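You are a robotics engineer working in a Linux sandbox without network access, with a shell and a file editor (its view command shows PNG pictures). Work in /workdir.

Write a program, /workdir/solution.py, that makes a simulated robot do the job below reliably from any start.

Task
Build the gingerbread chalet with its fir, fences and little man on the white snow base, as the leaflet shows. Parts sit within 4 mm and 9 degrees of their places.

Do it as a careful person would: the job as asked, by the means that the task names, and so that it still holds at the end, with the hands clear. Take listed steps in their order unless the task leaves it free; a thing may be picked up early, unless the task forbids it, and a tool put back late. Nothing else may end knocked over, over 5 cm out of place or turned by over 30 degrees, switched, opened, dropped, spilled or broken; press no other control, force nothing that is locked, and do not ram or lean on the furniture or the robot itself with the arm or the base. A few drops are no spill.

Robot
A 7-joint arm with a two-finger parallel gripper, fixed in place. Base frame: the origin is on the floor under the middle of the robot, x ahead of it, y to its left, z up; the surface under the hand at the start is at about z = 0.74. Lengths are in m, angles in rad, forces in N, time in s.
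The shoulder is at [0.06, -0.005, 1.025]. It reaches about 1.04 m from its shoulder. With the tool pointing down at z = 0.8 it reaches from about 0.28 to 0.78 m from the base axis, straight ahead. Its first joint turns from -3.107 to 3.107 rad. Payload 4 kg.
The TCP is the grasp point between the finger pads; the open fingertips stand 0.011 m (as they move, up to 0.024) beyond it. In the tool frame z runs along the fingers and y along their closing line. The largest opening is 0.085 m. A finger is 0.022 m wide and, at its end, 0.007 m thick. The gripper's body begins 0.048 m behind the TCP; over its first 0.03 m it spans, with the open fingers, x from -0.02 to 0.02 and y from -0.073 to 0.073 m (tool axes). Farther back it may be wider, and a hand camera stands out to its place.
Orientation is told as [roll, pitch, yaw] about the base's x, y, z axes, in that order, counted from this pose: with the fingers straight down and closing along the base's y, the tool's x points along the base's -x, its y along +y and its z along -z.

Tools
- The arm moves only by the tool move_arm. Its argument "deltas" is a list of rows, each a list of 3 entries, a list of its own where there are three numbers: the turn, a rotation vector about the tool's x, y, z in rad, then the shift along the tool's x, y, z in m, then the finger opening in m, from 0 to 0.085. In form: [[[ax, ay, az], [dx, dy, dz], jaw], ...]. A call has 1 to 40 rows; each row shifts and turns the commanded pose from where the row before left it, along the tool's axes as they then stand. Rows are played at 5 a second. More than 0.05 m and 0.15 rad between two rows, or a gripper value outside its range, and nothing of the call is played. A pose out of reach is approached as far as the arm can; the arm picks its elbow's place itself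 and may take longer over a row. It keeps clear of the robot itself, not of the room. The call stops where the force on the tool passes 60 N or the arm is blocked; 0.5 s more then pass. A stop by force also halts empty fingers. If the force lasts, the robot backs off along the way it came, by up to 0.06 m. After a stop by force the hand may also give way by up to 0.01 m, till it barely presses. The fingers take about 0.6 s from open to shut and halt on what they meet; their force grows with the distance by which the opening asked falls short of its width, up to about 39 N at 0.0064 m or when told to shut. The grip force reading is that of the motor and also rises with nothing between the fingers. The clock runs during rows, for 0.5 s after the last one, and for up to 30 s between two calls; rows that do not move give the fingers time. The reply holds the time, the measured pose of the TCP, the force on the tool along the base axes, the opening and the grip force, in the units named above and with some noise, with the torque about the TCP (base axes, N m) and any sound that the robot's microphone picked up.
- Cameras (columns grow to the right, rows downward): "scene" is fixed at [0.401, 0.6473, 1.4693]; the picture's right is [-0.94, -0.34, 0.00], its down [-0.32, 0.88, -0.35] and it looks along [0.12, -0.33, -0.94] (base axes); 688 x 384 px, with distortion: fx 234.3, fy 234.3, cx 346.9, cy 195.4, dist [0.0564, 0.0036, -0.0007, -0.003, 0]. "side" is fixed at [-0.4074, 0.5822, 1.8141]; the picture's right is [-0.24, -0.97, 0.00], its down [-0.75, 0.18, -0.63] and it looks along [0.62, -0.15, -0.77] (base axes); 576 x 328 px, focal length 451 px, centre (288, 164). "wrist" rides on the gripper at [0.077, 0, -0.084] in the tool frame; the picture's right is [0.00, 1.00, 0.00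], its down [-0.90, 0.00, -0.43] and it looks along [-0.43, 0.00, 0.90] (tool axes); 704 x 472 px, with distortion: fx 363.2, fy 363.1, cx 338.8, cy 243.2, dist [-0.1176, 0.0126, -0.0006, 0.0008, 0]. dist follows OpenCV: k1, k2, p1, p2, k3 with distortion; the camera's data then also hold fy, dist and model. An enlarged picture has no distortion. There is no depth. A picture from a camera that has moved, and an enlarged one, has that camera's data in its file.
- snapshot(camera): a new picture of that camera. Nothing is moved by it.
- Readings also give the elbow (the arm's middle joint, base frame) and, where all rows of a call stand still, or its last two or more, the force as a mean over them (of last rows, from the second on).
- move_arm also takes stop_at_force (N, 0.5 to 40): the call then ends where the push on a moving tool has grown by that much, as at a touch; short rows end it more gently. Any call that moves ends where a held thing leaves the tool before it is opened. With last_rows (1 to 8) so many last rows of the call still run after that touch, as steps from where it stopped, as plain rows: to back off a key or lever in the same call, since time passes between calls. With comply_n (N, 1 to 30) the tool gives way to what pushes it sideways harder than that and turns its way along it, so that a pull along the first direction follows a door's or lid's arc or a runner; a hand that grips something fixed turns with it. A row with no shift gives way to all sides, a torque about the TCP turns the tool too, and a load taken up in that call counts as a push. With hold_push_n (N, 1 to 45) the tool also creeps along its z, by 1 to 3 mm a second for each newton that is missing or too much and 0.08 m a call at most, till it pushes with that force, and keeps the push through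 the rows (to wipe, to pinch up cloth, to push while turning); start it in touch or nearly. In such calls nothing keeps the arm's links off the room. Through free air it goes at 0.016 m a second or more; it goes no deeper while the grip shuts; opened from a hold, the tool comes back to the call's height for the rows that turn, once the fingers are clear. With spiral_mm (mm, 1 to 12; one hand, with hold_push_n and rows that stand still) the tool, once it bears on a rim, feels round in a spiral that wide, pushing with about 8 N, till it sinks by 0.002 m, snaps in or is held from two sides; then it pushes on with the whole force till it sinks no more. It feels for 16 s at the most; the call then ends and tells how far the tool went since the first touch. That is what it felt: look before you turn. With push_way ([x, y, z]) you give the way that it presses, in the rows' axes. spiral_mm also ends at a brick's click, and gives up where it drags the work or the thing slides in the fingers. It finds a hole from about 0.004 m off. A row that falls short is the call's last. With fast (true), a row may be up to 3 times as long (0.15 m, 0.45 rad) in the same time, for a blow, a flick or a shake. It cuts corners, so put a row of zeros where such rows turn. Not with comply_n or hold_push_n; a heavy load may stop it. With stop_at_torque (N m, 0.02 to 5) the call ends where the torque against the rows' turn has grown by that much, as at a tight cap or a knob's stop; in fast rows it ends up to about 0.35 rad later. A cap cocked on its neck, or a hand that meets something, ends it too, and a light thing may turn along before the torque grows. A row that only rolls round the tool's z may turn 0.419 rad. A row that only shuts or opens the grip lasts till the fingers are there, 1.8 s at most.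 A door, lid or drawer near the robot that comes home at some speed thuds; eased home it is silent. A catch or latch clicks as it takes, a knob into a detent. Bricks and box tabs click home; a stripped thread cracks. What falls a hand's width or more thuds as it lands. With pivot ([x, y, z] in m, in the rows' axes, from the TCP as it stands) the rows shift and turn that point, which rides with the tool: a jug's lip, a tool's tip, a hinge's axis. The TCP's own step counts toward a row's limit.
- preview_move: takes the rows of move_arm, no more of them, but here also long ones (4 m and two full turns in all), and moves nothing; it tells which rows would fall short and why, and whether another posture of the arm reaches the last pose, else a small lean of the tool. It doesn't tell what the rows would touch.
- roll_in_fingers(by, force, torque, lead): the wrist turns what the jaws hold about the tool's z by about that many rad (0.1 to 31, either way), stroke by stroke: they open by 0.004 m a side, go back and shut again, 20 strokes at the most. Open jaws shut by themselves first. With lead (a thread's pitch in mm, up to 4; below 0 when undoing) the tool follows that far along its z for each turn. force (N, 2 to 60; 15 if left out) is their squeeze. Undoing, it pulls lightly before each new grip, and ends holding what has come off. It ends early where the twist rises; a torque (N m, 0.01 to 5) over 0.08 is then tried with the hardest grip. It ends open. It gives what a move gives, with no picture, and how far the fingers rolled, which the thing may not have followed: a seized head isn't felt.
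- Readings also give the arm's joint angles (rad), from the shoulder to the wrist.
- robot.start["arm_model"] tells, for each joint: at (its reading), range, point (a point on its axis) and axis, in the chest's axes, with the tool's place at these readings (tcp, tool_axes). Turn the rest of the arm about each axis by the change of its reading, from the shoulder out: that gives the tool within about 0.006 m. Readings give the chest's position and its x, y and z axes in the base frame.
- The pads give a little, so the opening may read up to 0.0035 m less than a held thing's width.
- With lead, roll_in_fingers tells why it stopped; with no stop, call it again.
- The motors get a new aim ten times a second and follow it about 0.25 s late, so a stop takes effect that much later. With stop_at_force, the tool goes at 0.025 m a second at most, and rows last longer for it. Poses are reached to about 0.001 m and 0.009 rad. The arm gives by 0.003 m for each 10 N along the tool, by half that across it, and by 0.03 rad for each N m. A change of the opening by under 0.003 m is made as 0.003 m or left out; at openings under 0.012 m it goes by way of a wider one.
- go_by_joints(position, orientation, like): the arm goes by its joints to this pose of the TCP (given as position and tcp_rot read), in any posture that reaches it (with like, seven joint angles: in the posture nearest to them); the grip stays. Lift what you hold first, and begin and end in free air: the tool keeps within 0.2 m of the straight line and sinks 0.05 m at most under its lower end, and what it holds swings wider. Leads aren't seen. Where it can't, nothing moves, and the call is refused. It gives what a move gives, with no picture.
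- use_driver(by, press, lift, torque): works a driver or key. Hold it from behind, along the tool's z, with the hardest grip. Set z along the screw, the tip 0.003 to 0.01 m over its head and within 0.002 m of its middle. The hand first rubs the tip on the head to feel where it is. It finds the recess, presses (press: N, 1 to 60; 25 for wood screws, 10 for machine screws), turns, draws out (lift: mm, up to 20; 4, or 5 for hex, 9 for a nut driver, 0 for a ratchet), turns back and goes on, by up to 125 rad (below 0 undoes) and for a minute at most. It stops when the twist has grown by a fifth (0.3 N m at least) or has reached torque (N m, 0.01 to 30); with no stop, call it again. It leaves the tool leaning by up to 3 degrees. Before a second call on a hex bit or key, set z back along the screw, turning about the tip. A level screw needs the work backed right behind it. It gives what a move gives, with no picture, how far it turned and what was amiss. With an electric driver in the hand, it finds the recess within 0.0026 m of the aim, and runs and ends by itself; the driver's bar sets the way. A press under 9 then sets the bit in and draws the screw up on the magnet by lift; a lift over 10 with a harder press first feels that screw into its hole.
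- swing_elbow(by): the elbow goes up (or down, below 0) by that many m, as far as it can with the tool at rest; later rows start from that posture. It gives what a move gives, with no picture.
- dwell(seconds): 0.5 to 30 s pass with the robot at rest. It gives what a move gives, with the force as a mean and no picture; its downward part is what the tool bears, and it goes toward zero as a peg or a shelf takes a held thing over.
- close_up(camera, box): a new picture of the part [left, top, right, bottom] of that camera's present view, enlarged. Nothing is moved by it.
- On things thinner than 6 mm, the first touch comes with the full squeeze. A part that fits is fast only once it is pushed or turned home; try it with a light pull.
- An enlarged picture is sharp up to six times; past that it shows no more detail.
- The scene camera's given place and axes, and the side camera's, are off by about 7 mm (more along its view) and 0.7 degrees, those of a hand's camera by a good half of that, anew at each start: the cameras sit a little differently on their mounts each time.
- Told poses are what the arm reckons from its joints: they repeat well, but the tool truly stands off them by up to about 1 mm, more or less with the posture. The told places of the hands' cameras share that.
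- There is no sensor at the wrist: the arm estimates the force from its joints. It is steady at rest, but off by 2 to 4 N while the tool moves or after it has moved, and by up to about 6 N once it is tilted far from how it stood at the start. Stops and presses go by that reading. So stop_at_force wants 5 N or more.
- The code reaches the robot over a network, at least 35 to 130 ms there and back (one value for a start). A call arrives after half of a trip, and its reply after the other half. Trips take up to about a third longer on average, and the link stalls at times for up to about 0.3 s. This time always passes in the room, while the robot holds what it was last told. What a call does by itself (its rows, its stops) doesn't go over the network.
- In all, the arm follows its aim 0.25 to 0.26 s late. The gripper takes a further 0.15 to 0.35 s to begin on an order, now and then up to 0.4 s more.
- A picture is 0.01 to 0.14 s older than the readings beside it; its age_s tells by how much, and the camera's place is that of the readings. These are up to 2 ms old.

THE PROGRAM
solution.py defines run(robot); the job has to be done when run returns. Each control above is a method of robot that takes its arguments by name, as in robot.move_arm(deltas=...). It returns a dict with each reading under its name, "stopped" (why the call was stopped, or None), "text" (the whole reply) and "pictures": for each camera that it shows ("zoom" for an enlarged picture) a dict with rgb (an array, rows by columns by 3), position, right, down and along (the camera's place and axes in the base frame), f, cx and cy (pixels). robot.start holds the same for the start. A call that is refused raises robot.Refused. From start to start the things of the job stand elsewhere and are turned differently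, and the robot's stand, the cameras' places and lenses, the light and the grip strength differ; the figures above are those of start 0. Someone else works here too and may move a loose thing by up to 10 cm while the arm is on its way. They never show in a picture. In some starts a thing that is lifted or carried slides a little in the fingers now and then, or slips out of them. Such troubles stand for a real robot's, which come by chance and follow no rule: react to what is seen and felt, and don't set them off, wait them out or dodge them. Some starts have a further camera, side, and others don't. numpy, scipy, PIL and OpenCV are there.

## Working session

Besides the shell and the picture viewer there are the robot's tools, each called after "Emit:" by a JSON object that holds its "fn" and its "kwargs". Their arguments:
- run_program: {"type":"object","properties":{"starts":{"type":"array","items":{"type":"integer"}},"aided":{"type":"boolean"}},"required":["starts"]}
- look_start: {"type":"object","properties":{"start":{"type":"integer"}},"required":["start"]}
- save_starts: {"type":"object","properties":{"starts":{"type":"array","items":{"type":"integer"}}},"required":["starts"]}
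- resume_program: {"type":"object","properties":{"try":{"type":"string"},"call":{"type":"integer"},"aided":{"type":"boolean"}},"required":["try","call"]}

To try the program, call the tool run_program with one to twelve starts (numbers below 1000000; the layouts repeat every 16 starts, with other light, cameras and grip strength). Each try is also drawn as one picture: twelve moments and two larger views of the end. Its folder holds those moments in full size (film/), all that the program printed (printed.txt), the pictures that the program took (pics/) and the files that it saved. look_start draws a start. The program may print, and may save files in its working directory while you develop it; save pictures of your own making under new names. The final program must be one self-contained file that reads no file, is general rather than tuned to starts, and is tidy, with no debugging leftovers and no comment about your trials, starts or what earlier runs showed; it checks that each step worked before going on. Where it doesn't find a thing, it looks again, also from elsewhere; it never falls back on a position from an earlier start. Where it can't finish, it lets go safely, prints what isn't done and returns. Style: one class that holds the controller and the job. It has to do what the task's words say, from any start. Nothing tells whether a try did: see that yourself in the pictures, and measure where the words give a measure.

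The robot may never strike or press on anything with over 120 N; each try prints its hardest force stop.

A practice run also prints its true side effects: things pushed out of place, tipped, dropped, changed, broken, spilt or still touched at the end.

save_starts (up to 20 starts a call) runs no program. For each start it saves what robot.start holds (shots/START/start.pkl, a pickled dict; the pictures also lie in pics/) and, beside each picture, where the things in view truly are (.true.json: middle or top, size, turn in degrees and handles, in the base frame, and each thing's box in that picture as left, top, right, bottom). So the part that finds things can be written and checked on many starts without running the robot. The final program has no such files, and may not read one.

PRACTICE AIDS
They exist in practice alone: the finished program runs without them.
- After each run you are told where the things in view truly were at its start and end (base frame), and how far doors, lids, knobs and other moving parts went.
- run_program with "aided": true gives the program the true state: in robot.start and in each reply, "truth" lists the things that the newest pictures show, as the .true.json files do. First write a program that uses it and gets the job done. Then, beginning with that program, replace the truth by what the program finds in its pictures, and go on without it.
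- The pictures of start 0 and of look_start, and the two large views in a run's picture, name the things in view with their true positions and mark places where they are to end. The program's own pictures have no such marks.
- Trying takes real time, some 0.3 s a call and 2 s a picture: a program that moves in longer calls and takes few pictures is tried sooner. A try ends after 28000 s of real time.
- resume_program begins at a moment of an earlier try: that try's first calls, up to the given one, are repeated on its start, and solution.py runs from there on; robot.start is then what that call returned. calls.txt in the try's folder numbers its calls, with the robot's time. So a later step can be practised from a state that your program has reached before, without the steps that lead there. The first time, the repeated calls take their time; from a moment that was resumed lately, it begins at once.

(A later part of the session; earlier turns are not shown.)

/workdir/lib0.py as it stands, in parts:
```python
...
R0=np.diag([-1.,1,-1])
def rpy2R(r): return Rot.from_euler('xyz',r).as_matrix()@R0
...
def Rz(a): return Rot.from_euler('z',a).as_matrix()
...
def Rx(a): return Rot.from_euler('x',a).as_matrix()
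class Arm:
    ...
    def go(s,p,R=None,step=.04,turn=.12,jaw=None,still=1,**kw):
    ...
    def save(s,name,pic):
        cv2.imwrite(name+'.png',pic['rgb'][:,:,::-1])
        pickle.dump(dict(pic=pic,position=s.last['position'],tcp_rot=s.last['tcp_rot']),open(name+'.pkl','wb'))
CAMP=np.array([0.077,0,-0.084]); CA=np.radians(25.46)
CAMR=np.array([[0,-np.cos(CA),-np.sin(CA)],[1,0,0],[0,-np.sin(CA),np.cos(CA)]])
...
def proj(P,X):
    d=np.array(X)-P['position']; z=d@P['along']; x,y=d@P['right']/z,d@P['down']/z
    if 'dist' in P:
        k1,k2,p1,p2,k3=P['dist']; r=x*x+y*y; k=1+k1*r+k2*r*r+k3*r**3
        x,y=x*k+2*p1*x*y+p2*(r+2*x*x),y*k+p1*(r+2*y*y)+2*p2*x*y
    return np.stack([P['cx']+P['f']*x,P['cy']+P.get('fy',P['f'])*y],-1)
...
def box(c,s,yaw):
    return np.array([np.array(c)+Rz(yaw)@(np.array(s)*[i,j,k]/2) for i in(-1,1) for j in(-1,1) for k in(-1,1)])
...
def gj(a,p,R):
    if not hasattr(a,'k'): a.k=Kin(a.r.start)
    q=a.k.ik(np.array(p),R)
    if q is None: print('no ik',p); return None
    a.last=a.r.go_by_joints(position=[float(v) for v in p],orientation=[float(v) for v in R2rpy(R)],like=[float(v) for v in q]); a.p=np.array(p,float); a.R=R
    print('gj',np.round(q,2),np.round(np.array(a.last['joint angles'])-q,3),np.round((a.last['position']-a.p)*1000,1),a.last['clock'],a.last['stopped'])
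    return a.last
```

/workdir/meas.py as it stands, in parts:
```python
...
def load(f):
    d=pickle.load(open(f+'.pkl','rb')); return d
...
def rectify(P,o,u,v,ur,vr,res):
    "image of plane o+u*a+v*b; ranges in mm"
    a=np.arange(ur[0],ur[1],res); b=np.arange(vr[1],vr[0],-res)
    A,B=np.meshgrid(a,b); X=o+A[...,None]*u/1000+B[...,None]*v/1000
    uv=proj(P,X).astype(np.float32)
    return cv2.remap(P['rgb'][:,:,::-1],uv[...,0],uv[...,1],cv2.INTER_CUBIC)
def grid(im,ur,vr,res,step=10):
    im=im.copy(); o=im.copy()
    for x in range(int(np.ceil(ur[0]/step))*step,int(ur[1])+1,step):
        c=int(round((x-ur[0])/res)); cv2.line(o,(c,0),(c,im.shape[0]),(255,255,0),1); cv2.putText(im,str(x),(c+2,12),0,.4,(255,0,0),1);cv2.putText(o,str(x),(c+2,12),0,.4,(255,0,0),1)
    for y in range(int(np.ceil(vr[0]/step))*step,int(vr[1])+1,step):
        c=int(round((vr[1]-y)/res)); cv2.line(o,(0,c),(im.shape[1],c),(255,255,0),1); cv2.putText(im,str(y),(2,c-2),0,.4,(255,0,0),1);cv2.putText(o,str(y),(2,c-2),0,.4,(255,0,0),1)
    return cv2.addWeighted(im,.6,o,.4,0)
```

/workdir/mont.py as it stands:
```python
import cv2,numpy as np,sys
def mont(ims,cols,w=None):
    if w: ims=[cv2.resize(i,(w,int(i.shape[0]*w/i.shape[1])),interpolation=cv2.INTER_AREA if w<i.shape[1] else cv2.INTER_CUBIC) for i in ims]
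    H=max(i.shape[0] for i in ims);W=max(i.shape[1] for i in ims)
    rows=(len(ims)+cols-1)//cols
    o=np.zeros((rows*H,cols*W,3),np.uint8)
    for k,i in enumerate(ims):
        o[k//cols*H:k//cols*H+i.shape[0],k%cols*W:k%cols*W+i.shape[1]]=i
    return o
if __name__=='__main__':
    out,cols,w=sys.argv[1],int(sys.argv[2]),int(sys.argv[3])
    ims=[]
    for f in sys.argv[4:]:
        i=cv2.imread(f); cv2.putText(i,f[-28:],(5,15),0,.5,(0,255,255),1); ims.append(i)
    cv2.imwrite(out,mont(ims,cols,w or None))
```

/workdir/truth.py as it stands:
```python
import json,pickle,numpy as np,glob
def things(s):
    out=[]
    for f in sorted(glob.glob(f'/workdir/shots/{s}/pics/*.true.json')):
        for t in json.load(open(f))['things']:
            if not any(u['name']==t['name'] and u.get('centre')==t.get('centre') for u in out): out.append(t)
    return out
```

Emit:
{"fn": "run_program", "kwargs": {"starts": [0,2,7,8], "aided": true}}

```text
start 0: the program ran to its end; ended at 49 s after 36 calls; force stops 0; side effects: none; picture: runs/008_start0/film.png
truly, at the start (base frame, m): snow base middle [0.442, 0.343, 0.765], turned -45.0 degrees; gingerbread gable middle [0.322, 0.506, 0.805], turned -45.0 degrees; gingerbread wall middle [0.244, 0.428, 0.781], turned -45.0 degrees; gingerbread roof middle [0.223, 0.576, 0.791], turned -45.0 degrees; white chocolate fence middle [0.619, 0.095, 0.772], turned -45.0 degrees; gingerbread gable middle [0.361, 0.544, 0.805], turned -45.0 degrees; gingerbread wall middle [0.283, 0.467, 0.781], turned -45.0 degrees; gingerbread roof middle [0.265, 0.619, 0.791], turned -45.0 degrees; white chocolate fence middle [0.658, 0.134, 0.772], turned -45.0 degrees; candy stick middle [0.173, 0.527, 0.766],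 turned -116.0 degrees; chocolate door middle [0.697, 0.173, 0.779], turned -45.0 degrees; fir half with a split top middle [0.594, 0.233, 0.79], turned -45.0 degrees; fir half with a split foot middle [0.633, 0.272, 0.799], turned -45.0 degrees; gingerbread man middle [0.534, 0.173, 0.787], turned -45.0 degrees; chalet board middle [0.435, 0.336, 0.752], turned -45.0 degrees
truly, at the end (base frame, m): snow base middle [0.442, 0.343, 0.765], turned -45.0 degrees; gingerbread gable middle [0.322, 0.506, 0.805], turned -45.0 degrees; gingerbread wall middle [0.244, 0.428, 0.781], turned -45.0 degrees; gingerbread roof middle [0.223, 0.576, 0.791], turned -45.0 degrees; white chocolate fence middle [0.619, 0.095, 0.772], turned -45.0 degrees; gingerbread gable middle [0.361, 0.544, 0.805], turned -45.0 degrees; gingerbread wall middle [0.283, 0.467, 0.781], turned -45.0 degrees; gingerbread roof middle [0.265, 0.619, 0.791], turned -45.0 degrees; white chocolate fence middle [0.658, 0.134, 0.772], turned -45.0 degrees; candy stick middle [0.173, 0.527, 0.766], turned -116.0 degrees; chocolate door middle [0.697, 0.173, 0.779], turned -45.0 degrees; fir half with a split top middle [0.594, 0.233, 0.79], turned -45.0 degrees; fir half with a split foot middle [0.633, 0.272, 0.799], turned -45.0 degrees; gingerbread man middle [0.534, 0.173, 0.787], turned -45.0 degrees; chalet board middle [0.435, 0.336, 0.752], turned -45.0 degrees; chalet leaflet middle [0.624, 0.587, 0.873], turned -51.0 degrees
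gj [ 0.41  0.24  0.    1.57 -0.    1.33  2.73] [-0.04   0.001 -0.049 -0.002  0.01   0.002 -0.009] [ 0.2 -0.3  0. ] 2.2 None
gj [ 0.78  0.45  0.    1.55 -0.    1.15  2.57] [-0.013  0.004 -0.021 -0.007  0.012  0.008 -0.013] [-0.2  0.6 -0.1] 4.1 None
gj [1.02 0.3  0.   2.02 0.42 0.63 2.01] [-0.003  0.    -0.007  0.001  0.012  0.003 -0.01 ] [-0.2 -0.4  0.1] 6.5 None
gj [ 0.88  0.53  0.    1.24 -0.    1.38  1.42] [-0.012 -0.001 -0.024  0.     0.017 -0.    -0.011] [ 0.6 -0.2 -0. ] 9.5 None
gj [1.1  0.69 0.   1.33 0.33 1.27 1.08] [-0.011 -0.001 -0.021  0.001  0.013  0.002 -0.008] [-0.1  0.2  0.3] 11.4 None
gj [ 0.49  0.62  0.    1.39 -0.37  1.24  1.96] [-0.034  0.002 -0.058 -0.002  0.034 -0.008 -0.028] [-0.1 -0.1  0.2] 14.7 None
gj [ 0.73  0.67  0.    1.16 -0.    1.31  0.  ] [ 0.002 -0.004  0.002  0.007 -0.003 -0.006  0.004] [-0.5  0.2  0.1] 21.2 None
gj [ 0.73  0.33  0.    1.89 -0.    0.56  0.01] [-0.007 -0.002 -0.012  0.001  0.013  0.    -0.015] [-0.1 -0.2  0.4] 24.2 None
gj [ 0.97  0.62  0.    1.39  0.37  1.24 -1.95] [ 0.021  0.     0.035  0.    -0.021 -0.002  0.015] [-0.5 -0.2 -0.4] 30.7 None
gj [ 0.36  0.69  0.    1.33 -0.33  1.27 -1.07] [-0.003 -0.001 -0.009 -0.001  0.007 -0.002 -0.007] [0.4 0.4 0. ] 34.0 None
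gj [ 0.67  0.59  0.    1.46 -0.    1.09 -1.51] [ 0.005  0.001  0.009 -0.005 -0.007  0.007  0.01 ] [0.2 0.2 0.7] 36.2 None
gj [ 0.73  0.58  0.    1.45 -0.    1.11 -1.51] [-0.001 -0.002 -0.003  0.001  0.003 -0.001 -0.004] [0.1 0.6 0.7] 37.2 None
gj [ 0.65  0.72  0.    1.55 -0.    0.87 -1.44] [-0.    -0.002  0.002  0.005 -0.003 -0.002  0.002] [-0.3 -0.2 -0.6] 38.6 None
go [0.4703 0.3147 0.828 ] err [-0.3  0.2 -0.1] [ 1.4 -1.4 -0.2] F [0.3, 0.3, -1.5] 0.0851 None 40.6 []
go [0.4703 0.3147 0.828 ] err [-0.4  0.2 -0.1] [ 1.4 -1.4 -0.2] F [0.4, 0.3, -1.5] 0.0499 None 43.4 []
go [0.4703 0.3147 0.828 ] err [-0.4  0.2 -0.1] [ 1.4 -1.4 -0.2] F [0.2, 0.4, -1.6] 0.0099 None 45.9 []
gj [ 0.73  0.58  0.    1.45 -0.    1.11 -1.51] [ 0.006 -0.004  0.009  0.003 -0.005 -0.001  0.004] [0.2 0.  0.8] 47.6 None
no ik [0.42 0.3  1.1 ]
gj [ 0.73  0.58  0.    1.45 -0.    1.11 -1.51] [ 0.004 -0.002  0.009  0.001 -0.007 -0.001  0.004] [ 0.2 -0.4  0. ] 48.5 None
no ik [0.42 0.3  1.1 ]

start 2: the program ran to its end; ended at 47 s after 30 calls; force stops 0; side effects: none; picture: runs/008_start2/film.png
truly, at the start (base frame, m): snow base middle [0.484, -0.096, 0.765], turned 171.0 degrees; gingerbread gable middle [0.535, 0.08, 0.805], turned -90.0 degrees; gingerbread wall middle [0.425, 0.08, 0.781], turned -90.0 degrees; gingerbread roof middle [0.515, 0.2, 0.791], turned -90.0 degrees; white chocolate fence middle [0.455, -0.42, 0.772], turned -90.0 degrees; gingerbread gable middle [0.59, 0.08, 0.805], turned -90.0 degrees; gingerbread wall middle [0.48, 0.08, 0.781], turned -90.0 degrees; gingerbread roof middle [0.575, 0.2, 0.791], turned -90.0 degrees; white chocolate fence middle [0.51, -0.42, 0.772], turned -90.0 degrees; candy stick middle [0.445, 0.2, 0.766],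 turned -102.0 degrees; chocolate door middle [0.565, -0.42, 0.779], turned -90.0 degrees; fir half with a split top middle [0.535, -0.305, 0.79], turned -90.0 degrees; fir half with a split foot middle [0.59, -0.305, 0.799], turned -90.0 degrees; gingerbread man middle [0.45, -0.305, 0.787], turned -90.0 degrees; chalet board middle [0.495, -0.12, 0.752], turned -90.0 degrees
truly, at the end (base frame, m): snow base middle [0.484, -0.096, 0.765], turned 171.0 degrees; gingerbread gable middle [0.535, 0.08, 0.805], turned -90.0 degrees; gingerbread wall middle [0.425, 0.08, 0.781], turned -90.0 degrees; gingerbread roof middle [0.515, 0.2, 0.791], turned -90.0 degrees; white chocolate fence middle [0.455, -0.42, 0.772], turned -90.0 degrees; gingerbread gable middle [0.59, 0.08, 0.805], turned -90.0 degrees; gingerbread wall middle [0.48, 0.08, 0.781], turned -90.0 degrees; gingerbread roof middle [0.575, 0.2, 0.791], turned -90.0 degrees; white chocolate fence middle [0.51, -0.42, 0.772], turned -90.0 degrees; candy stick middle [0.445, 0.2, 0.766], turned -102.0 degrees; chocolate door middle [0.565, -0.42, 0.779], turned -90.0 degrees; fir half with a split top middle [0.535, -0.305, 0.79], turned -90.0 degrees; fir half with a split foot middle [0.59, -0.305, 0.799], turned -90.0 degrees; gingerbread man middle [0.45, -0.305, 0.787], turned -90.0 degrees; chalet board middle [0.495, -0.12, 0.752], turned -90.0 degrees; chalet leaflet middle [0.797, -0.04, 0.873], turned -92.0 degrees
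gj [ 0.26  0.21  0.    1.42 -0.    1.51  2.88] [-0.001 -0.003 -0.002  0.003  0.    -0.002 -0.002] [-0.2 -0.3 -0.2] 3.6 None
gj [-0.16  0.28  0.    1.8   0.    1.06  2.56] [-0.015  0.002 -0.016 -0.005  0.002  0.005 -0.   ] [-0.1 -0.1 -0.2] 5.7 None
gj [0.14 0.15 0.   2.23 0.48 0.6  1.88] [ 0.008 -0.001  0.012 -0.001 -0.005  0.001  0.01 ] [-0.3 -0.5 -0.1] 8.4 None
gj [-0.05  0.34  0.    1.53  0.    1.27  1.4 ] [ 0.011 -0.     0.012  0.001 -0.002  0.     0.004] [ 0.   0.4 -0.2] 11.3 None
gj [0.21 0.54 0.   1.61 0.34 1.16 0.98] [ 0.002 -0.     0.005 -0.    -0.005  0.001  0.002] [ 0.2 -0.3 -0.2] 13.3 None
gj [-0.51  0.46  0.    1.68 -0.38  1.13  2.04] [-0.034 -0.    -0.051 -0.001  0.023 -0.01  -0.023] [-0.  -0.1  0. ] 17.2 None
gj [-0.23  0.49  0.    1.48  0.    1.17  0.  ] [ 0.018 -0.001  0.031 -0.001 -0.017  0.002  0.018] [ 0.2 -0.4  0.1] 23.9 None
gj [-0.23  0.17  0.    2.12 -0.    0.49  0.01] [ 0.015 -0.001  0.017 -0.001 -0.013  0.003  0.013] [0.4 0.4 0.2] 26.6 None
gj [ 0.06  0.46  0.    1.68  0.38  1.13 -2.04] [ 0.039 -0.     0.052 -0.001 -0.024 -0.006  0.027] [0.4 0.5 0.1] 33.3 None
gj [-0.66  0.54  0.    1.61 -0.34  1.16 -0.97] [ 0.003  0.     0.003 -0.001 -0.     0.002  0.003] [-0.3  0.  -0.5] 37.2 None
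gj [-0.3   0.43  0.    1.74  0.    0.97 -1.5 ] [ 0.022  0.002  0.03  -0.006 -0.016  0.009  0.012] [0.1 0.4 0.4] 39.5 None
no ik [ 0.484 -0.096  0.928]
no ik [ 0.44449247 -0.08974262  0.828     ]
go [ 0.4773 -0.1257  0.9197] err [-0.3 -0.1  0.1] [ 3.1  4.4 -1.1] F [-0.6, -0.8, -0.2] 0.0853 None 41.5 []
go [ 0.4773 -0.1257  0.9197] err [-0.2 -0.3  0.2] [ 3.2 -3.8 -1.1] F [-0.4, -0.4, -0.1] 0.0504 None 44.0 []
go [ 0.4773 -0.1257  0.9197] err [-0.2 -0.3  0.3] [ 3.2 -3.8 -1.1] F [-0.6, -0.1, -0.3] 0.0105 None 46.7 []

start 7: the program ran to its end; ended at 52 s after 36 calls; force stops 0; side effects: none; picture: runs/008_start7/film.png
truly, at the start (base frame, m): snow base middle [0.499, -0.216, 0.765], turned -87.0 degrees; gingerbread gable middle [0.521, -0.015, 0.805], turned -87.0 degrees; gingerbread wall middle [0.411, -0.019, 0.781], turned -87.0 degrees; gingerbread roof middle [0.495, 0.104, 0.791], turned -87.0 degrees; white chocolate fence middle [0.463, -0.518, 0.772], turned -87.0 degrees; gingerbread gable middle [0.576, -0.012, 0.805], turned -87.0 degrees; gingerbread wall middle [0.466, -0.017, 0.781], turned -87.0 degrees; gingerbread roof middle [0.555, 0.107, 0.791], turned -87.0 degrees; white chocolate fence middle [0.518, -0.515, 0.772], turned -87.0 degrees; candy stick middle [0.425, 0.101, 0.766], turned -158.0 degrees; chocolate door middle [0.573, -0.513, 0.779], turned -87.0 degrees; fir half with a split top middle [0.538, -0.399, 0.79], turned -87.0 degrees; fir half with a split foot middle [0.593, -0.397, 0.799], turned -87.0 degrees; gingerbread man middle [0.453, -0.403, 0.787], turned -87.0 degrees; chalet board middle [0.49, -0.216, 0.752], turned -87.0 degrees
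truly, at the end (base frame, m): snow base middle [0.499, -0.216, 0.765], turned -87.0 degrees; gingerbread gable middle [0.521, -0.015, 0.805], turned -87.0 degrees; gingerbread wall middle [0.411, -0.019, 0.781], turned -87.0 degrees; gingerbread roof middle [0.495, 0.104, 0.791], turned -87.0 degrees; white chocolate fence middle [0.463, -0.518, 0.772], turned -87.0 degrees; gingerbread gable middle [0.576, -0.012, 0.805], turned -87.0 degrees; gingerbread wall middle [0.466, -0.017, 0.781], turned -87.0 degrees; gingerbread roof middle [0.555, 0.107, 0.791], turned -87.0 degrees; white chocolate fence middle [0.518, -0.515, 0.772], turned -87.0 degrees; candy stick middle [0.425, 0.101, 0.766], turned -158.0 degrees; chocolate door middle [0.573, -0.513, 0.779], turned -87.0 degrees; fir half with a split top middle [0.538, -0.399, 0.79], turned -87.0 degrees; fir half with a split foot middle [0.593, -0.397, 0.799], turned -87.0 degrees; gingerbread man middle [0.453, -0.403, 0.787], turned -87.0 degrees; chalet board middle [0.49, -0.216, 0.752], turned -87.0 degrees; chalet leaflet middle [0.782, -0.268, 0.873], turned -87.0 degrees
gj [-1.07  0.28  0.    1.44  0.    1.42 -2.07] [-0.002 -0.001  0.     0.    -0.001 -0.001  0.001] [0. 0. 0.] 0.9 None
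gj [-0.52  0.4   0.    1.63 -0.    1.11 -2.56] [-0.028  0.002 -0.04  -0.001  0.017  0.    -0.019] [-0.2  0.2 -0.3] 3.2 None
gj [-0.77  0.25  0.    2.09 -0.44  0.62 -1.97] [ 0.013 -0.     0.016 -0.001 -0.002  0.006  0.004] [-0.4  0.3 -0.3] 5.9 None
gj [-0.62  0.47  0.    1.33 -0.    1.34 -1.41] [-0.027  0.004 -0.044 -0.005  0.021  0.002 -0.018] [ 0.4 -0.  -0.1] 8.9 None
gj [-0.85  0.64  0.    1.42 -0.33  1.23 -1.04] [ 0.011 -0.002  0.017  0.002 -0.006 -0.001  0.007] [-0.  -0.1  0.1] 11.0 None
gj [-0.2   0.57  0.    1.48  0.37  1.2  -1.98] [ 0.011 -0.002  0.021  0.002 -0.011 -0.005  0.009] [ 0.4 -0.2 -0.2] 14.6 None
gj [-0.46  0.61  0.    1.27 -0.    1.26  0.  ] [ 0.009 -0.001  0.01  -0.001 -0.002  0.001 -0.   ] [0.2 0.6 0.5] 21.2 None
gj [-0.46  0.28  0.    1.97 -0.    0.53  0.  ] [-0.004  0.    -0.003 -0.001  0.002  0.004 -0.002] [-0.4  0.1  0.2] 24.3 None
gj [-0.71  0.57  0.    1.49 -0.37  1.2   1.98] [-0.023  0.004 -0.038 -0.004  0.024 -0.001 -0.019] [0.4 0.1 0.1] 30.9 None
gj [-0.07  0.64  0.    1.42  0.33  1.23  1.05] [ 0.005  0.     0.007 -0.    -0.002 -0.001  0.003] [-0.2  0.2  0.3] 34.5 None
gj [-0.4   0.54  0.    1.55 -0.    1.05  1.51] [-0.015  0.002 -0.023 -0.002  0.012  0.002 -0.007] [ 0.3 -0.3  0.1] 36.8 None
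gj [-0.46  0.53  0.    1.54 -0.    1.07  2.08] [-0.004 -0.    -0.003  0.001 -0.002 -0.     0.001] [ 0.  -0.3  0.1] 39.5 None
gj [-0.39  0.64  0.    1.73 -0.    0.77  2.01] [-0.012  0.001 -0.016  0.001  0.012 -0.001 -0.012] [-0.1  0.4 -0.6] 41.1 None
go [ 0.4969 -0.1761  0.828 ] err [-0.1 -0.  -0.2] [ 2.1 -1.9 -1.6] F [0.5, -0.3, 1.7] 0.0852 None 43.1 []
go [ 0.4969 -0.1761  0.828 ] err [-0.1 -0.  -0.2] [ 2.1 -1.9 -1.6] F [0.6, -0.2, 1.9] 0.05 None 46.1 []
go [ 0.4969 -0.1761  0.828 ] err [-0.1 -0.  -0.2] [ 2.1 -1.9 -1.6] F [0.5, 0.0, 1.7] 0.0104 None 48.8 []
gj [-0.46  0.53  0.    1.54 -0.    1.07  2.08] [ 0.003 -0.002  0.007  0.002 -0.009 -0.     0.006] [-0.5 -0.1  0.9] 50.7 None
no ik [0.42 0.3  1.1 ]
gj [-0.46  0.53  0.    1.54 -0.    1.07  2.08] [ 0.003 -0.     0.007  0.002 -0.007 -0.     0.004] [-0.4  0.  -0.1] 51.8 None
no ik [0.42 0.3  1.1 ]

start 8: the program ran to its end; ended at 49 s after 32 calls; force stops 0; side effects: none; picture: runs/008_start8/film.png
truly, at the start (base frame, m): snow base middle [0.442, 0.343, 0.765], turned -45.0 degrees; gingerbread gable middle [0.322, 0.506, 0.805], turned -45.0 degrees; gingerbread wall middle [0.244, 0.428, 0.781], turned -45.0 degrees; gingerbread roof middle [0.223, 0.576, 0.791], turned -45.0 degrees; white chocolate fence middle [0.619, 0.095, 0.772], turned -45.0 degrees; gingerbread gable middle [0.361, 0.544, 0.805], turned -45.0 degrees; gingerbread wall middle [0.283, 0.467, 0.781], turned -45.0 degrees; gingerbread roof middle [0.265, 0.619, 0.791], turned -45.0 degrees; white chocolate fence middle [0.658, 0.134, 0.772], turned -45.0 degrees; candy stick middle [0.173, 0.527, 0.766], turned -116.0 degrees; chocolate door middle [0.697, 0.173, 0.779], turned -45.0 degrees; fir half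 with a split top middle [0.594, 0.233, 0.79], turned -45.0 degrees; fir half with a split foot middle [0.633, 0.272, 0.799], turned -45.0 degrees; gingerbread man middle [0.534, 0.173, 0.787], turned -45.0 degrees
truly, at the end (base frame, m): snow base middle [0.442, 0.343, 0.765], turned -45.0 degrees; gingerbread gable middle [0.322, 0.506, 0.805], turned -45.0 degrees; gingerbread wall middle [0.244, 0.428, 0.781], turned -45.0 degrees; gingerbread roof middle [0.223, 0.576, 0.791], turned -45.0 degrees; white chocolate fence middle [0.619, 0.095, 0.772], turned -45.0 degrees; gingerbread gable middle [0.361, 0.544, 0.805], turned -45.0 degrees; gingerbread wall middle [0.283, 0.467, 0.781], turned -45.0 degrees; gingerbread roof middle [0.265, 0.619, 0.791], turned -45.0 degrees; white chocolate fence middle [0.658, 0.134, 0.772], turned -45.0 degrees; candy stick middle [0.173, 0.527, 0.766], turned -116.0 degrees; chocolate door middle [0.697, 0.173, 0.779], turned -45.0 degrees; fir half with a split top middle [0.594, 0.233, 0.79], turned -45.0 degrees; fir half with a split foot middle [0.633, 0.272, 0.799], turned -45.0 degrees; gingerbread man middle [0.534, 0.173, 0.787], turned -45.0 degrees; chalet board middle [0.435, 0.336, 0.752], turned -45.0 degrees; chalet leaflet middle [0.668, 0.546, 0.873], turned -31.0 degrees
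gj [1.6  0.36 0.   1.4  0.   1.38 1.55] [-0.033  0.002 -0.051 -0.003  0.019  0.002 -0.017] [ 0.   0.  -0.1] 1.4 None
gj [0.78 0.45 0.   1.55 0.   1.15 2.57] [-0.027  0.003 -0.042 -0.004  0.023  0.004 -0.024] [ 0.3 -0.1 -0.1] 5.1 None
gj [1.02 0.3  0.   2.02 0.42 0.63 2.01] [ 0.014  0.001  0.017 -0.001 -0.009 -0.001  0.012] [0.2 0.3 0. ] 7.6 None
gj [0.88 0.52 0.   1.24 0.   1.38 1.42] [-0.019 -0.003 -0.03   0.004  0.012 -0.007 -0.008] [-0.1 -0.2 -0.1] 10.7 None
gj [1.1  0.69 0.   1.33 0.33 1.27 1.08] [-0.008  0.002 -0.019 -0.001  0.014  0.004 -0.012] [-0.6 -0.  -0.7] 12.6 None
gj [ 0.49  0.62  0.    1.39 -0.37  1.24  1.96] [-0.036  0.005 -0.065 -0.005  0.041 -0.007 -0.032] [ 0.3  0.2 -0.5] 16.1 None
gj [0.73 0.67 0.   1.16 0.   1.31 0.  ] [-0.006 -0.002 -0.009  0.002 -0.    -0.004  0.005] [ 0.2 -0.3 -0.1] 22.5 None
gj [ 0.73  0.33  0.    1.9  -0.    0.56  0.  ] [-0.025  0.001 -0.028 -0.001  0.012  0.001 -0.007] [0.2 0.1 0.2] 25.6 None
gj [ 0.97  0.62  0.    1.39  0.37  1.24 -1.95] [ 0.011  0.001  0.023 -0.005 -0.017 -0.001  0.012] [ 0.3  0.1 -0.2] 32.2 None
gj [ 0.36  0.69  0.    1.33 -0.33  1.27 -1.07] [-0.007 -0.001 -0.012  0.003  0.007 -0.006 -0.002] [ 0.1 -0.2  0.2] 35.6 None
gj [ 0.67  0.59  0.    1.46  0.    1.09 -1.51] [ 0.005 -0.     0.009 -0.002 -0.003  0.001  0.003] [0.3 0.4 0.4] 37.8 None
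gj [ 0.73  0.58  0.    1.45  0.    1.11 -1.51] [-0.005  0.001 -0.009  0.001  0.005  0.001 -0.   ] [0. 0. 0.] 39.0 None
gj [ 0.65  0.72  0.    1.56  0.    0.87 -1.44] [-0.003  0.    -0.002 -0.    -0.002  0.001  0.004] [-0.2 -0.4 -0.2] 40.5 None
go [0.4703 0.3147 0.828 ] err [-0.1  0.1 -0. ] [0.  0.  3.8] F [0.0, 0.6, 1.2] 0.0851 None 42.5 []
go [0.4703 0.3147 0.828 ] err [-0.1  0.1 -0. ] [0.  0.  3.8] F [-0.2, 0.6, 1.2] 0.0505 None 45.4 []
go [0.4703 0.3147 0.828 ] err [-0.1  0.1 -0. ] [0.  0.  3.8] F [-0.1, 0.6, 1.2] 0.0106 None 48.2 []
```

```bash
cd /workdir; python3 mont.py v/a.png 3 0 runs/008_start0/f{85_0,85_1,50_0}.png runs/008_start7/f{85_0,85_1,10_0}.png runs/008_start8/f{85_0,85_1,10_0}.png
```

```text
(no output)
```

View /workdir/v/a.png

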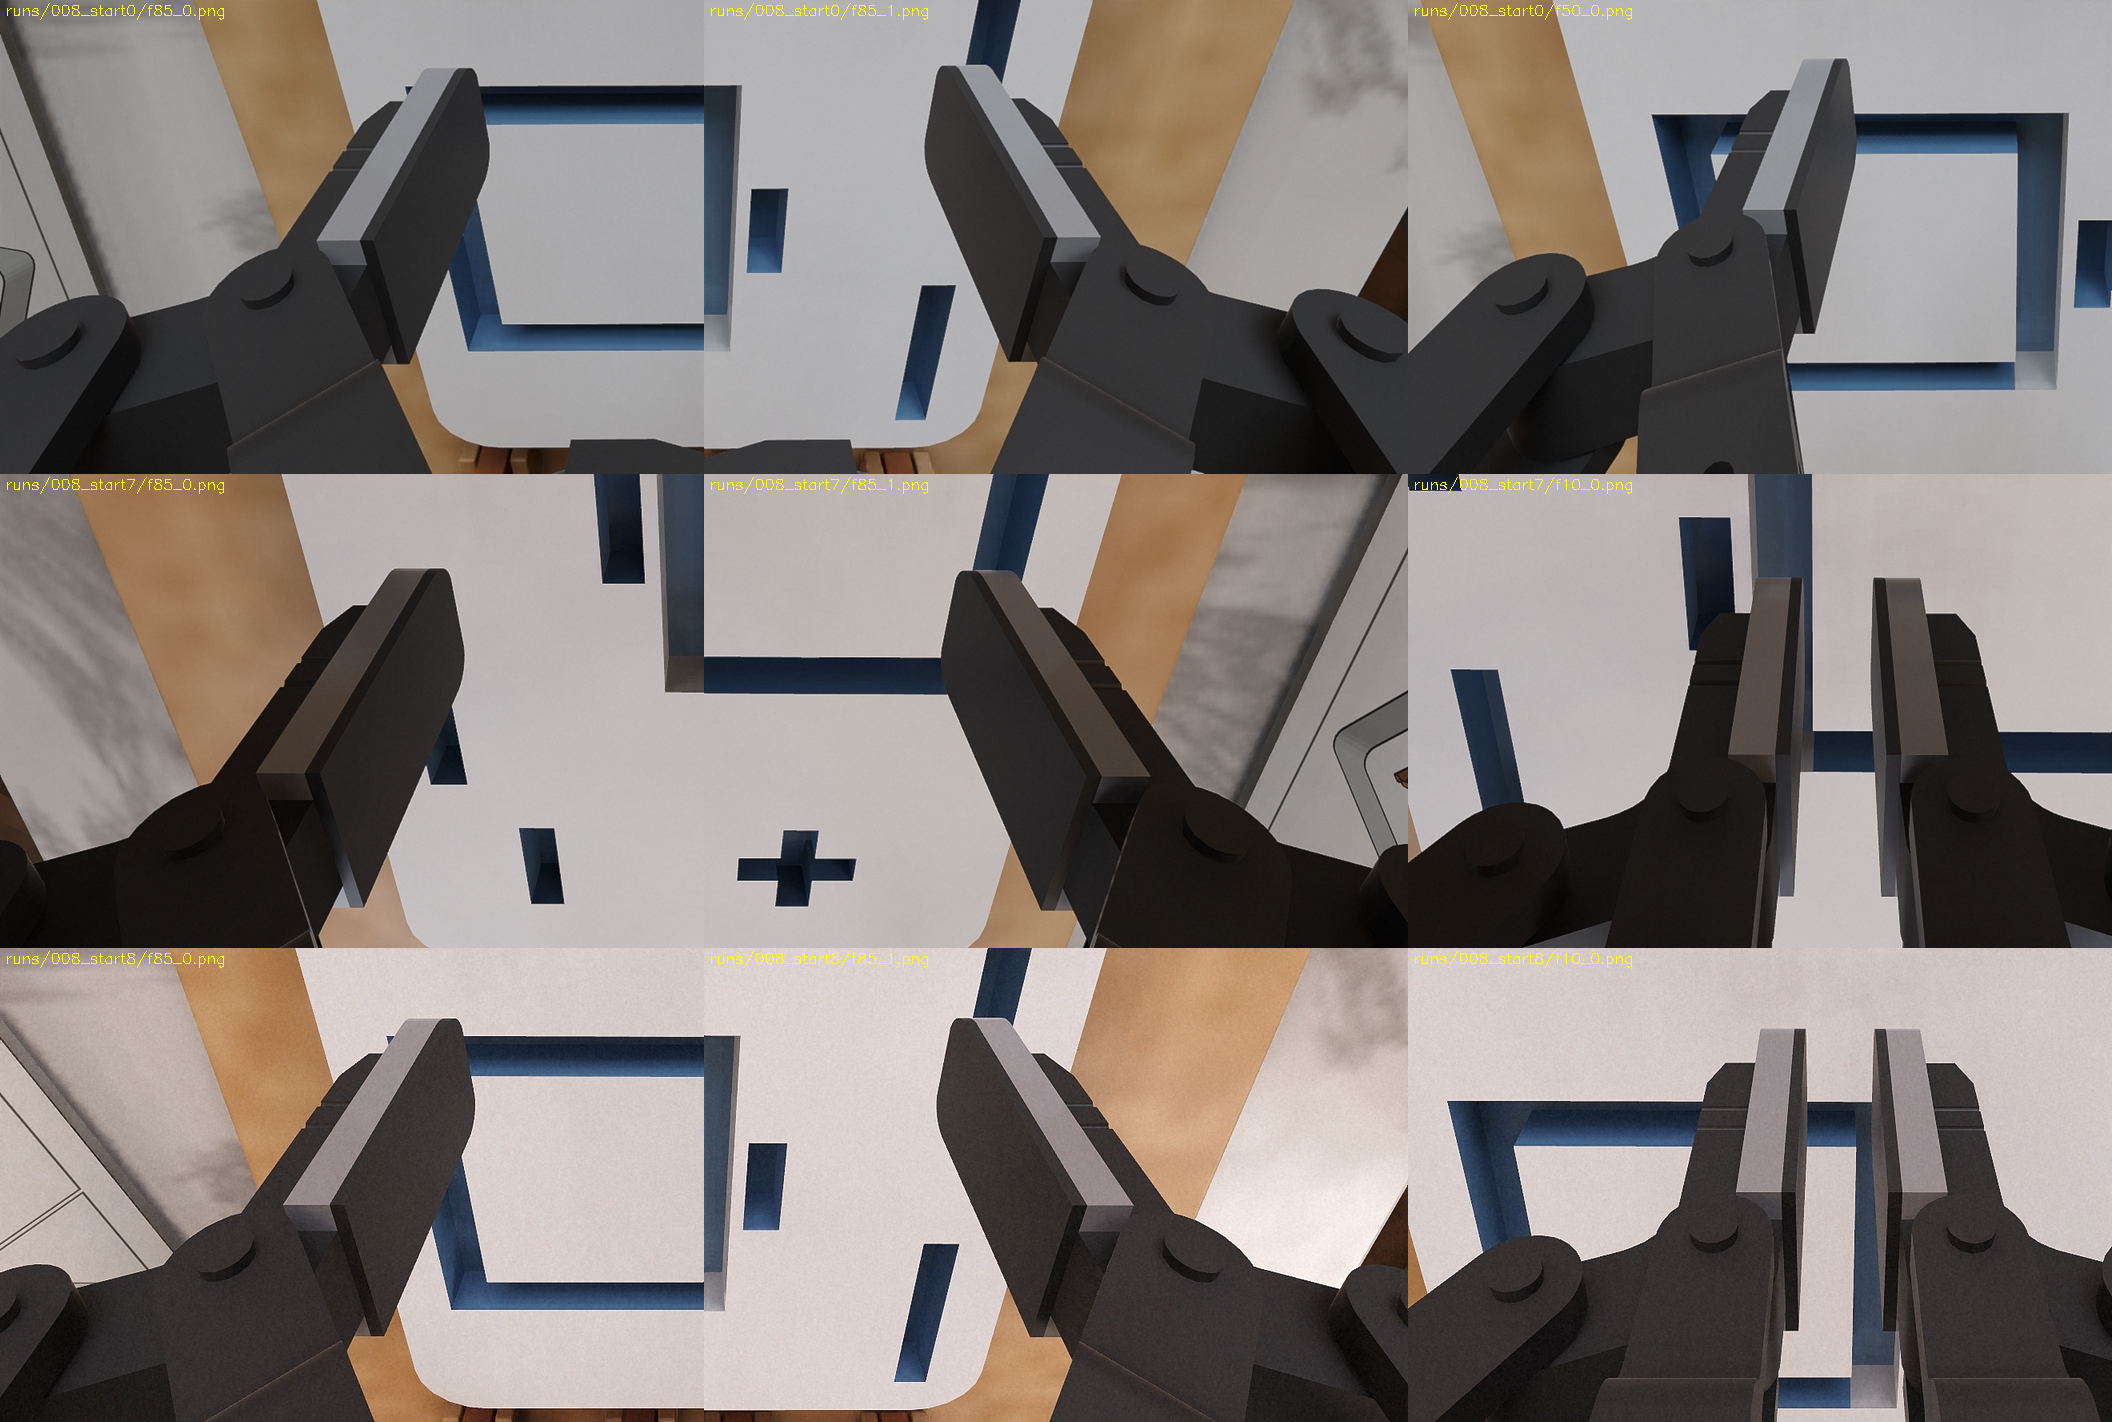

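```bash
cd /workdir; cat > calib3.py <<'E'
from meas import *
import sys,glob,json
from scipy.optimize import least_squares
from scipy.ndimage import map_coordinates
from truth import things
def rect(x0,x1,y0,y1,s=1): return [[0,x0,y0,y1,-s],[0,x1,y0,y1,s],[1,y0,x0,x1,-s],[1,y1,x0,x1,s]]
def cr(cx,cy,w,h,s=1): return rect(cx-w/2,cx+w/2,cy-h/2,cy+h/2,s)
E=np.array(cr(-30,30,90.8,90.8)+cr(-30,30,69.2,69.2,-1)+cr(-30,-23.5,28.8,8.8)+cr(-78,-70,56.8,8.8)+cr(18,-70,56.8,8.8)+cr(78,-50,30.8,8.8))
idx=np.concatenate([[i]*len(np.arange(e[2]+2,e[3]-1.9,3)) for i,e in enumerate(E)]); t=np.concatenate([np.arange(e[2]+2,e[3]-1.9,3) for e in E])
e=E[idx]; L=np.where(e[:,0:1]==0,np.c_[e[:,1],t,0*t],np.c_[t,e[:,1],0*t])/1000; N0=np.where(e[:,0:1]==0,[[1,0,0]],[[0,1,0]])*e[:,4:5]
def toolcam(d,m,k=np.zeros(6)):
    R=rpy2R(d['tcp_rot']); p=d['position']+R@k[:3]; R=R@Rot.from_rotvec(k[3:]).as_matrix()
    P=dict(d['pic']); C=R@Rot.from_rotvec(m[3:6]).as_matrix()@CAMR; P.update(position=p+R@(CAMP+m[:3]),right=C[:,0],down=C[:,1],along=C[:,2],cx=P['cx']-.5,cy=P['cy']-.5); return P
def calibrate(s):
    D=[load(f[:-4]) for f in sorted(glob.glob(f'runs/008_start{s}/b*.pkl'))]; n=len(D)
    b=[t for t in things(s) if t['name']=='snow base'][0]
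    x=np.r_[np.zeros(6),b['centre'][:2],.778,np.radians(b['yaw']),np.zeros(6*n)]
    G=[cv2.GaussianBlur(d['pic']['rgb'][:,:,0].astype(np.float32),(0,0),.8) for d in D]
    for it,rng in enumerate([35,25,12,6,3,3]):
        obs=[]; X=L@Rz(x[9]).T+x[6:9]; N=N0@Rz(x[9]).T
        for k,d in enumerate(D):
            Q=toolcam(d,x,x[10+6*k:][:6]); u=proj(Q,X); tang=proj(Q,X+np.cross(N,[0,0,1])*.001)-u; nn=np.c_[tang[:,1],-tang[:,0]]; nn/=np.linalg.norm(nn,axis=1)[:,None]; nn*=np.sign(((proj(Q,X+N*.001)-u)*nn).sum(1))[:,None]
            sr=np.arange(-rng,rng+.01,.5); S=u[:,None]+sr[None,:,None]*nn[:,None]; pr=map_coordinates(G[k],[S[...,1],S[...,0]],order=1,mode='nearest'); gr=np.gradient(pr,axis=1)*2; j=gr.argmax(1)
            ok=(gr.max(1)>10)&(j>0)&(j<len(sr)-1); w=np.maximum(gr-gr.max(1)[:,None]*.6,0)*(abs(np.arange(len(sr))-j[:,None])<5); off=(w*sr).sum(1)/(w.sum(1)+1e-9)
            obs.append((ok,(u+off[:,None]*nn)[ok],nn[ok]))
        def res(x):
            X=L@Rz(x[9]).T+x[6:9]
            return np.concatenate([((proj(toolcam(D[k],x,x[10+6*k:][:6]),X[ok])-u)*nn).sum(1) for k,(ok,u,nn) in enumerate(obs)]+[(x[10:].reshape(-1,6)/np.array([3e-4]*3+[1.2e-3]*3)).ravel()*(.3 if it>2 else 30),x[:6]/np.array([.004]*3+[.007]*3)*.3])
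        x=least_squares(res,x,loss='soft_l1',f_scale=.5,x_scale=1e-3,max_nfev=12).x
    print(s,np.median(abs(res(x))).round(3),(x[:3]*1000).round(2),(x[3:6]*1000).round(1),x[6:9].round(4),np.degrees(x[9]).round(2),'kin rms',(x[10:].reshape(-1,6).std(0)*1000).round(2))
    return x
if __name__=='__main__':
    pickle.dump({s:calibrate(s) for s in (0,2,7,8)},open('cal_multi.pk','wb'))
E
python3 calib3.py; cat > fing1.py <<'E'
from calib3 import *
C=pickle.load(open('cal_multi.pk','rb')); ims=[]
for s in (0,7,8):
  for k,sg in enumerate((-1,1)):
    d=load(f'runs/008_start{s}/f85_{k}'); P=toolcam(d,C[s]); R=rpy2R(d['tcp_rot'])
    ur=(-16,16);vr=(-32,16)
    ims.append(grid(rectify(P,d['position']+R@[0,sg*.0425,0],R[:,0],R[:,2],ur,vr,.095),ur,vr,.095,5))
for s in (0,7,8):
  for k,sg in enumerate((-1,1)):
    d=load(f'runs/008_start{s}/f85_{k}'); P=toolcam(d,C[s]); R=rpy2R(d['tcp_rot'])
    ur=(35,67);vr=(-32,16)
    ims.append(grid(rectify(P,d['position']+R@[.011,0,0],R[:,1]*sg,R[:,2],ur,vr,.095),ur,vr,.095,5))
cv2.imwrite('v/a.png',mont(ims,6))
E
python3 fing1.py
```

```text
0 0.107 [ 3.26 -0.6  -5.69] [-4.4 -4.4  1.8] [0.4422 0.343  0.7776] -44.98 kin rms [0.07 0.15 0.11 1.04 0.46 0.7 ]
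2 0.132 [-3.13  2.5   5.06] [ 0.4  1.  -0.7] [ 0.4837 -0.0959  0.7776] 171.07 kin rms [0.14 0.12 0.09 2.03 0.94 0.63]
7 0.079 [ 0.6  -0.45  3.37] [-0.9  5.3 -5.5] [ 0.4987 -0.2162  0.7775] -87.47 kin rms [0.13 0.14 0.15 1.19 1.48 0.75]
8 0.164 [-0.02 -0.9  -0.11] [-3.9 -1.8 -4.2] [0.4427 0.3433 0.7775] -45.02 kin rms [0.15 0.16 0.13 0.98 1.11 0.45]
```

View /workdir/v/a.png

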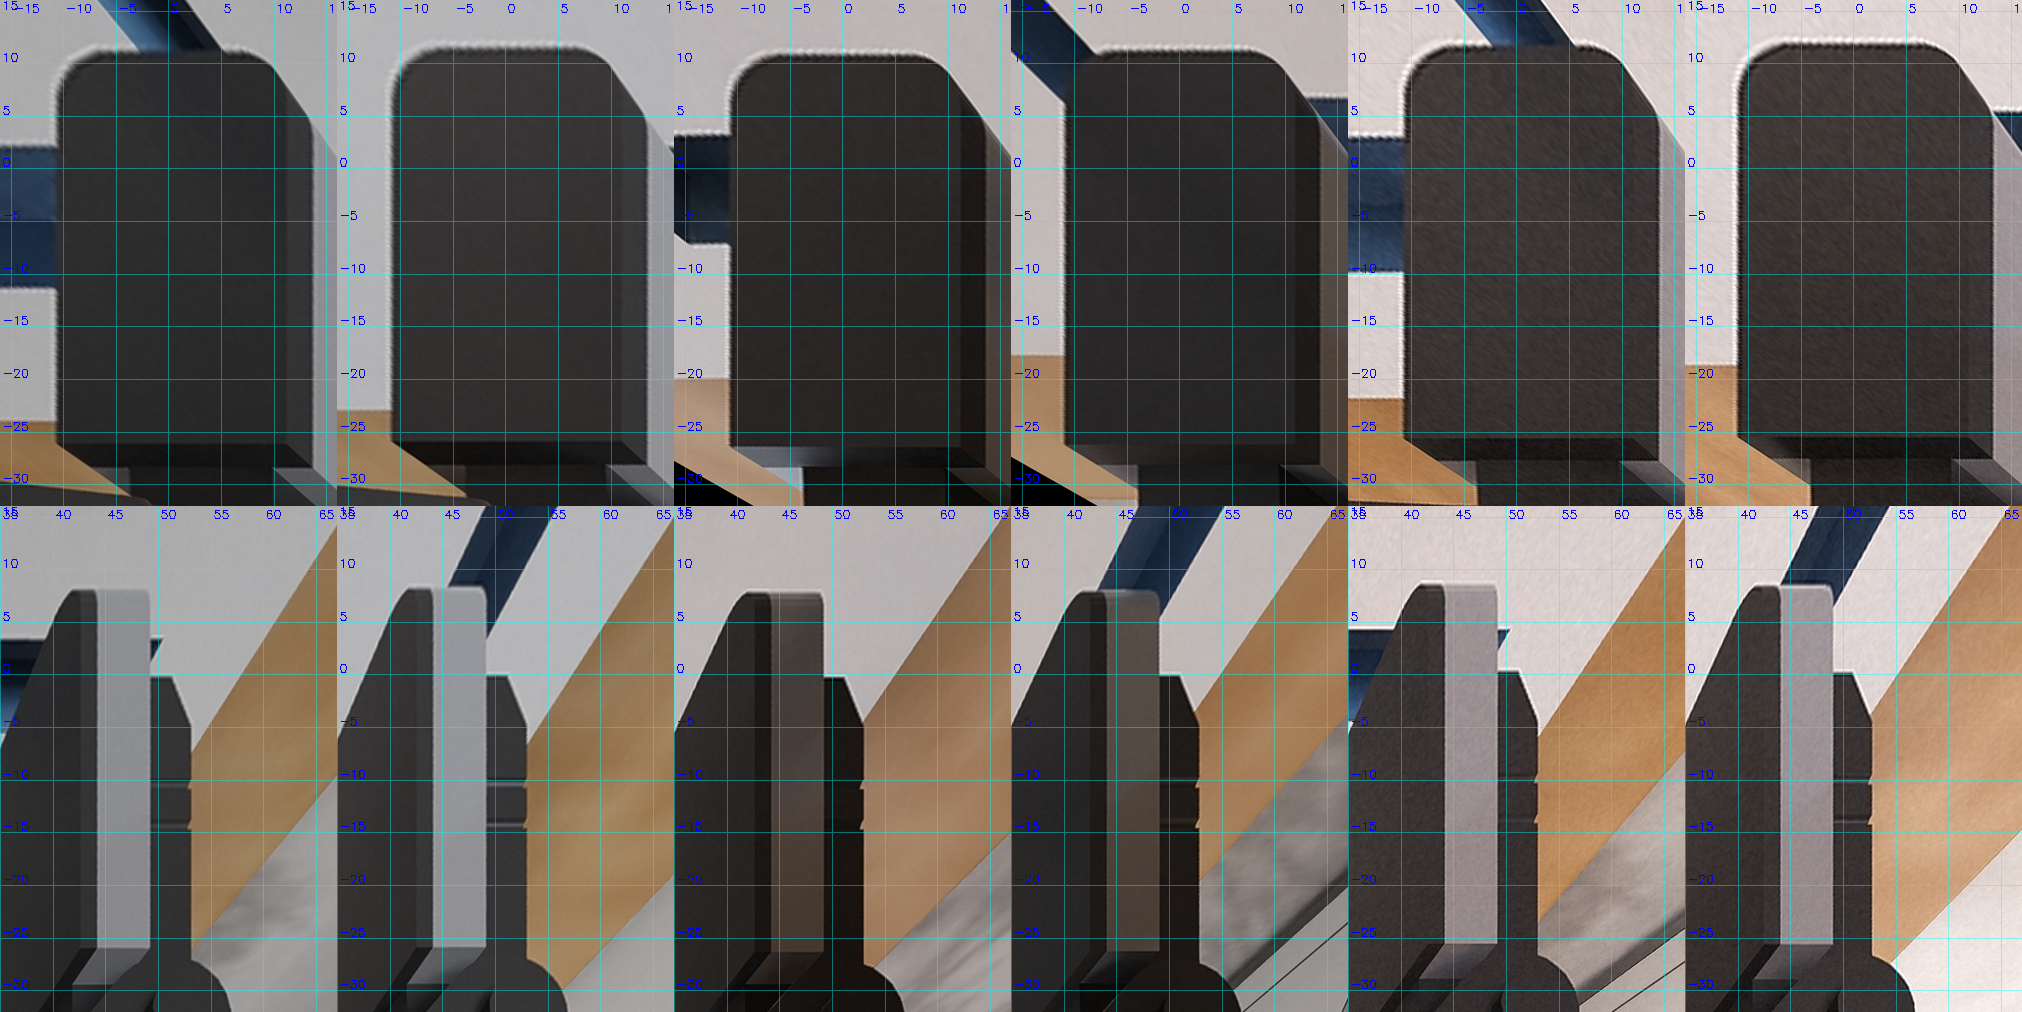

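```bash
cd /workdir; cat lib0.py > solution.py; cat >> solution.py <<'E'
import builtins
def run(robot):
    f=open('log.txt','w'); globals()['print']=lambda *a: builtins.print(*a,file=f,flush=True)
    a=Arm(robot); d=np.radians
    R=Rz(d(-45))@R0
    gj(a,a.p,a.R); gj(a,np.array([.45,.32,.92]),R)
    L=[]
    def st(tag,dp,dr=(0,0,0)):
        a.go(a.p+np.array(dp)/1000,Rot.from_rotvec(np.array(dr)/1000).as_matrix()@a.R,still=0)
        L.append((tag,a.p.copy(),a.R.copy(),a.last['position'],a.last['tcp_rot'],a.last['joint angles']))
    for i in range(20): st('x',[.15,0,0])
    for i in range(10): st('x',[-.15,0,0])
    for i in range(20): st('y',[0,.15,0])
    for i in range(15): st('z',[0,0,-.2])
    for i in range(20): st('rz',[0,0,0],[0,0,1])
    for i in range(20): st('rx',[0,0,0],[1,0,0])
    for i in range(8): st('up',[0,0,5]); st('dn',[0,0,-5])
    for i in range(10): st('dd',[0,0,-2.3])
    pickle.dump(L,open('steps.pk','wb'))
    P=robot.start['pictures']['scene']
    for n,yaw in enumerate((np.pi,-np.pi/2,np.pi)):
        gj(a,np.array([.42,.32,1.03]),R)
        Rg=Rx(d(50))@Rz(yaw)@R0
        gj(a,np.array([.42,.45,1.03]),Rg)
        if n==2: a.go(a.p,jaw=.01,still=6)
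        uv=proj(P,box(a.p-a.R[:,2]*.09,[.2,.2,.16],0)); lo=np.maximum(uv.min(0),0);hi=np.minimum(uv.max(0),[687,383])
        a.save(f'g{n}',robot.close_up(camera='scene',box=[int(lo[0]),int(lo[1]),int(hi[0]),int(hi[1])])['pictures']['zoom'])
        P2=robot.start['pictures']['side'];uv=proj(P2,box(a.p-a.R[:,2]*.09,[.2,.2,.16],0)); lo=np.maximum(uv.min(0),0);hi=np.minimum(uv.max(0),[575,327])
        a.save(f'h{n}',robot.close_up(camera='side',box=[int(lo[0]),int(lo[1]),int(hi[0]),int(hi[1])])['pictures']['zoom'])
E
sed -i 's/Rg=Rx(d(50))/Rg=Rx(d(35))/' solution.py
```

```text
(no output)
```

Emit:
{"fn": "run_program", "kwargs": {"starts": [0]}}

```text
start 0: the program ran to its end; ended at 136 s after 146 calls; force stops 0; side effects: none; picture: runs/009_start0/film.png
truly, at the start (base frame, m): snow base middle [0.442, 0.343, 0.765], turned -45.0 degrees; gingerbread gable middle [0.322, 0.506, 0.805], turned -45.0 degrees; gingerbread wall middle [0.244, 0.428, 0.781], turned -45.0 degrees; gingerbread roof middle [0.223, 0.576, 0.791], turned -45.0 degrees; white chocolate fence middle [0.619, 0.095, 0.772], turned -45.0 degrees; gingerbread gable middle [0.361, 0.544, 0.805], turned -45.0 degrees; gingerbread wall middle [0.283, 0.467, 0.781], turned -45.0 degrees; gingerbread roof middle [0.265, 0.619, 0.791], turned -45.0 degrees; white chocolate fence middle [0.658, 0.134, 0.772], turned -45.0 degrees; candy stick middle [0.173, 0.527, 0.766], turned -116.0 degrees; chocolate door middle [0.697, 0.173, 0.779], turned -45.0 degrees; fir half with a split top middle [0.594, 0.233, 0.79], turned -45.0 degrees; fir half with a split foot middle [0.633, 0.272, 0.799], turned -45.0 degrees; gingerbread man middle [0.534, 0.173, 0.787],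 turned -45.0 degrees; chalet board middle [0.435, 0.336, 0.752], turned -45.0 degrees
truly, at the end (base frame, m): snow base middle [0.442, 0.343, 0.765], turned -45.0 degrees; gingerbread gable middle [0.322, 0.506, 0.805], turned -45.0 degrees; gingerbread wall middle [0.244, 0.428, 0.781], turned -45.0 degrees; gingerbread roof middle [0.223, 0.576, 0.791], turned -45.0 degrees; white chocolate fence middle [0.619, 0.095, 0.772], turned -45.0 degrees; gingerbread gable middle [0.361, 0.544, 0.805], turned -45.0 degrees; gingerbread wall middle [0.283, 0.467, 0.781], turned -45.0 degrees; gingerbread roof middle [0.265, 0.619, 0.791], turned -45.0 degrees; white chocolate fence middle [0.658, 0.134, 0.772], turned -45.0 degrees; candy stick middle [0.173, 0.527, 0.766], turned -116.0 degrees; chocolate door middle [0.697, 0.173, 0.779], turned -45.0 degrees; fir half with a split top middle [0.594, 0.233, 0.79], turned -45.0 degrees; fir half with a split foot middle [0.633, 0.272, 0.799], turned -45.0 degrees; gingerbread man middle [0.534, 0.173, 0.787], turned -45.0 degrees; chalet board middle [0.435, 0.336, 0.752], turned -45.0 degrees; chalet leaflet middle [0.624, 0.587, 0.873], turned -51.0 degrees
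```

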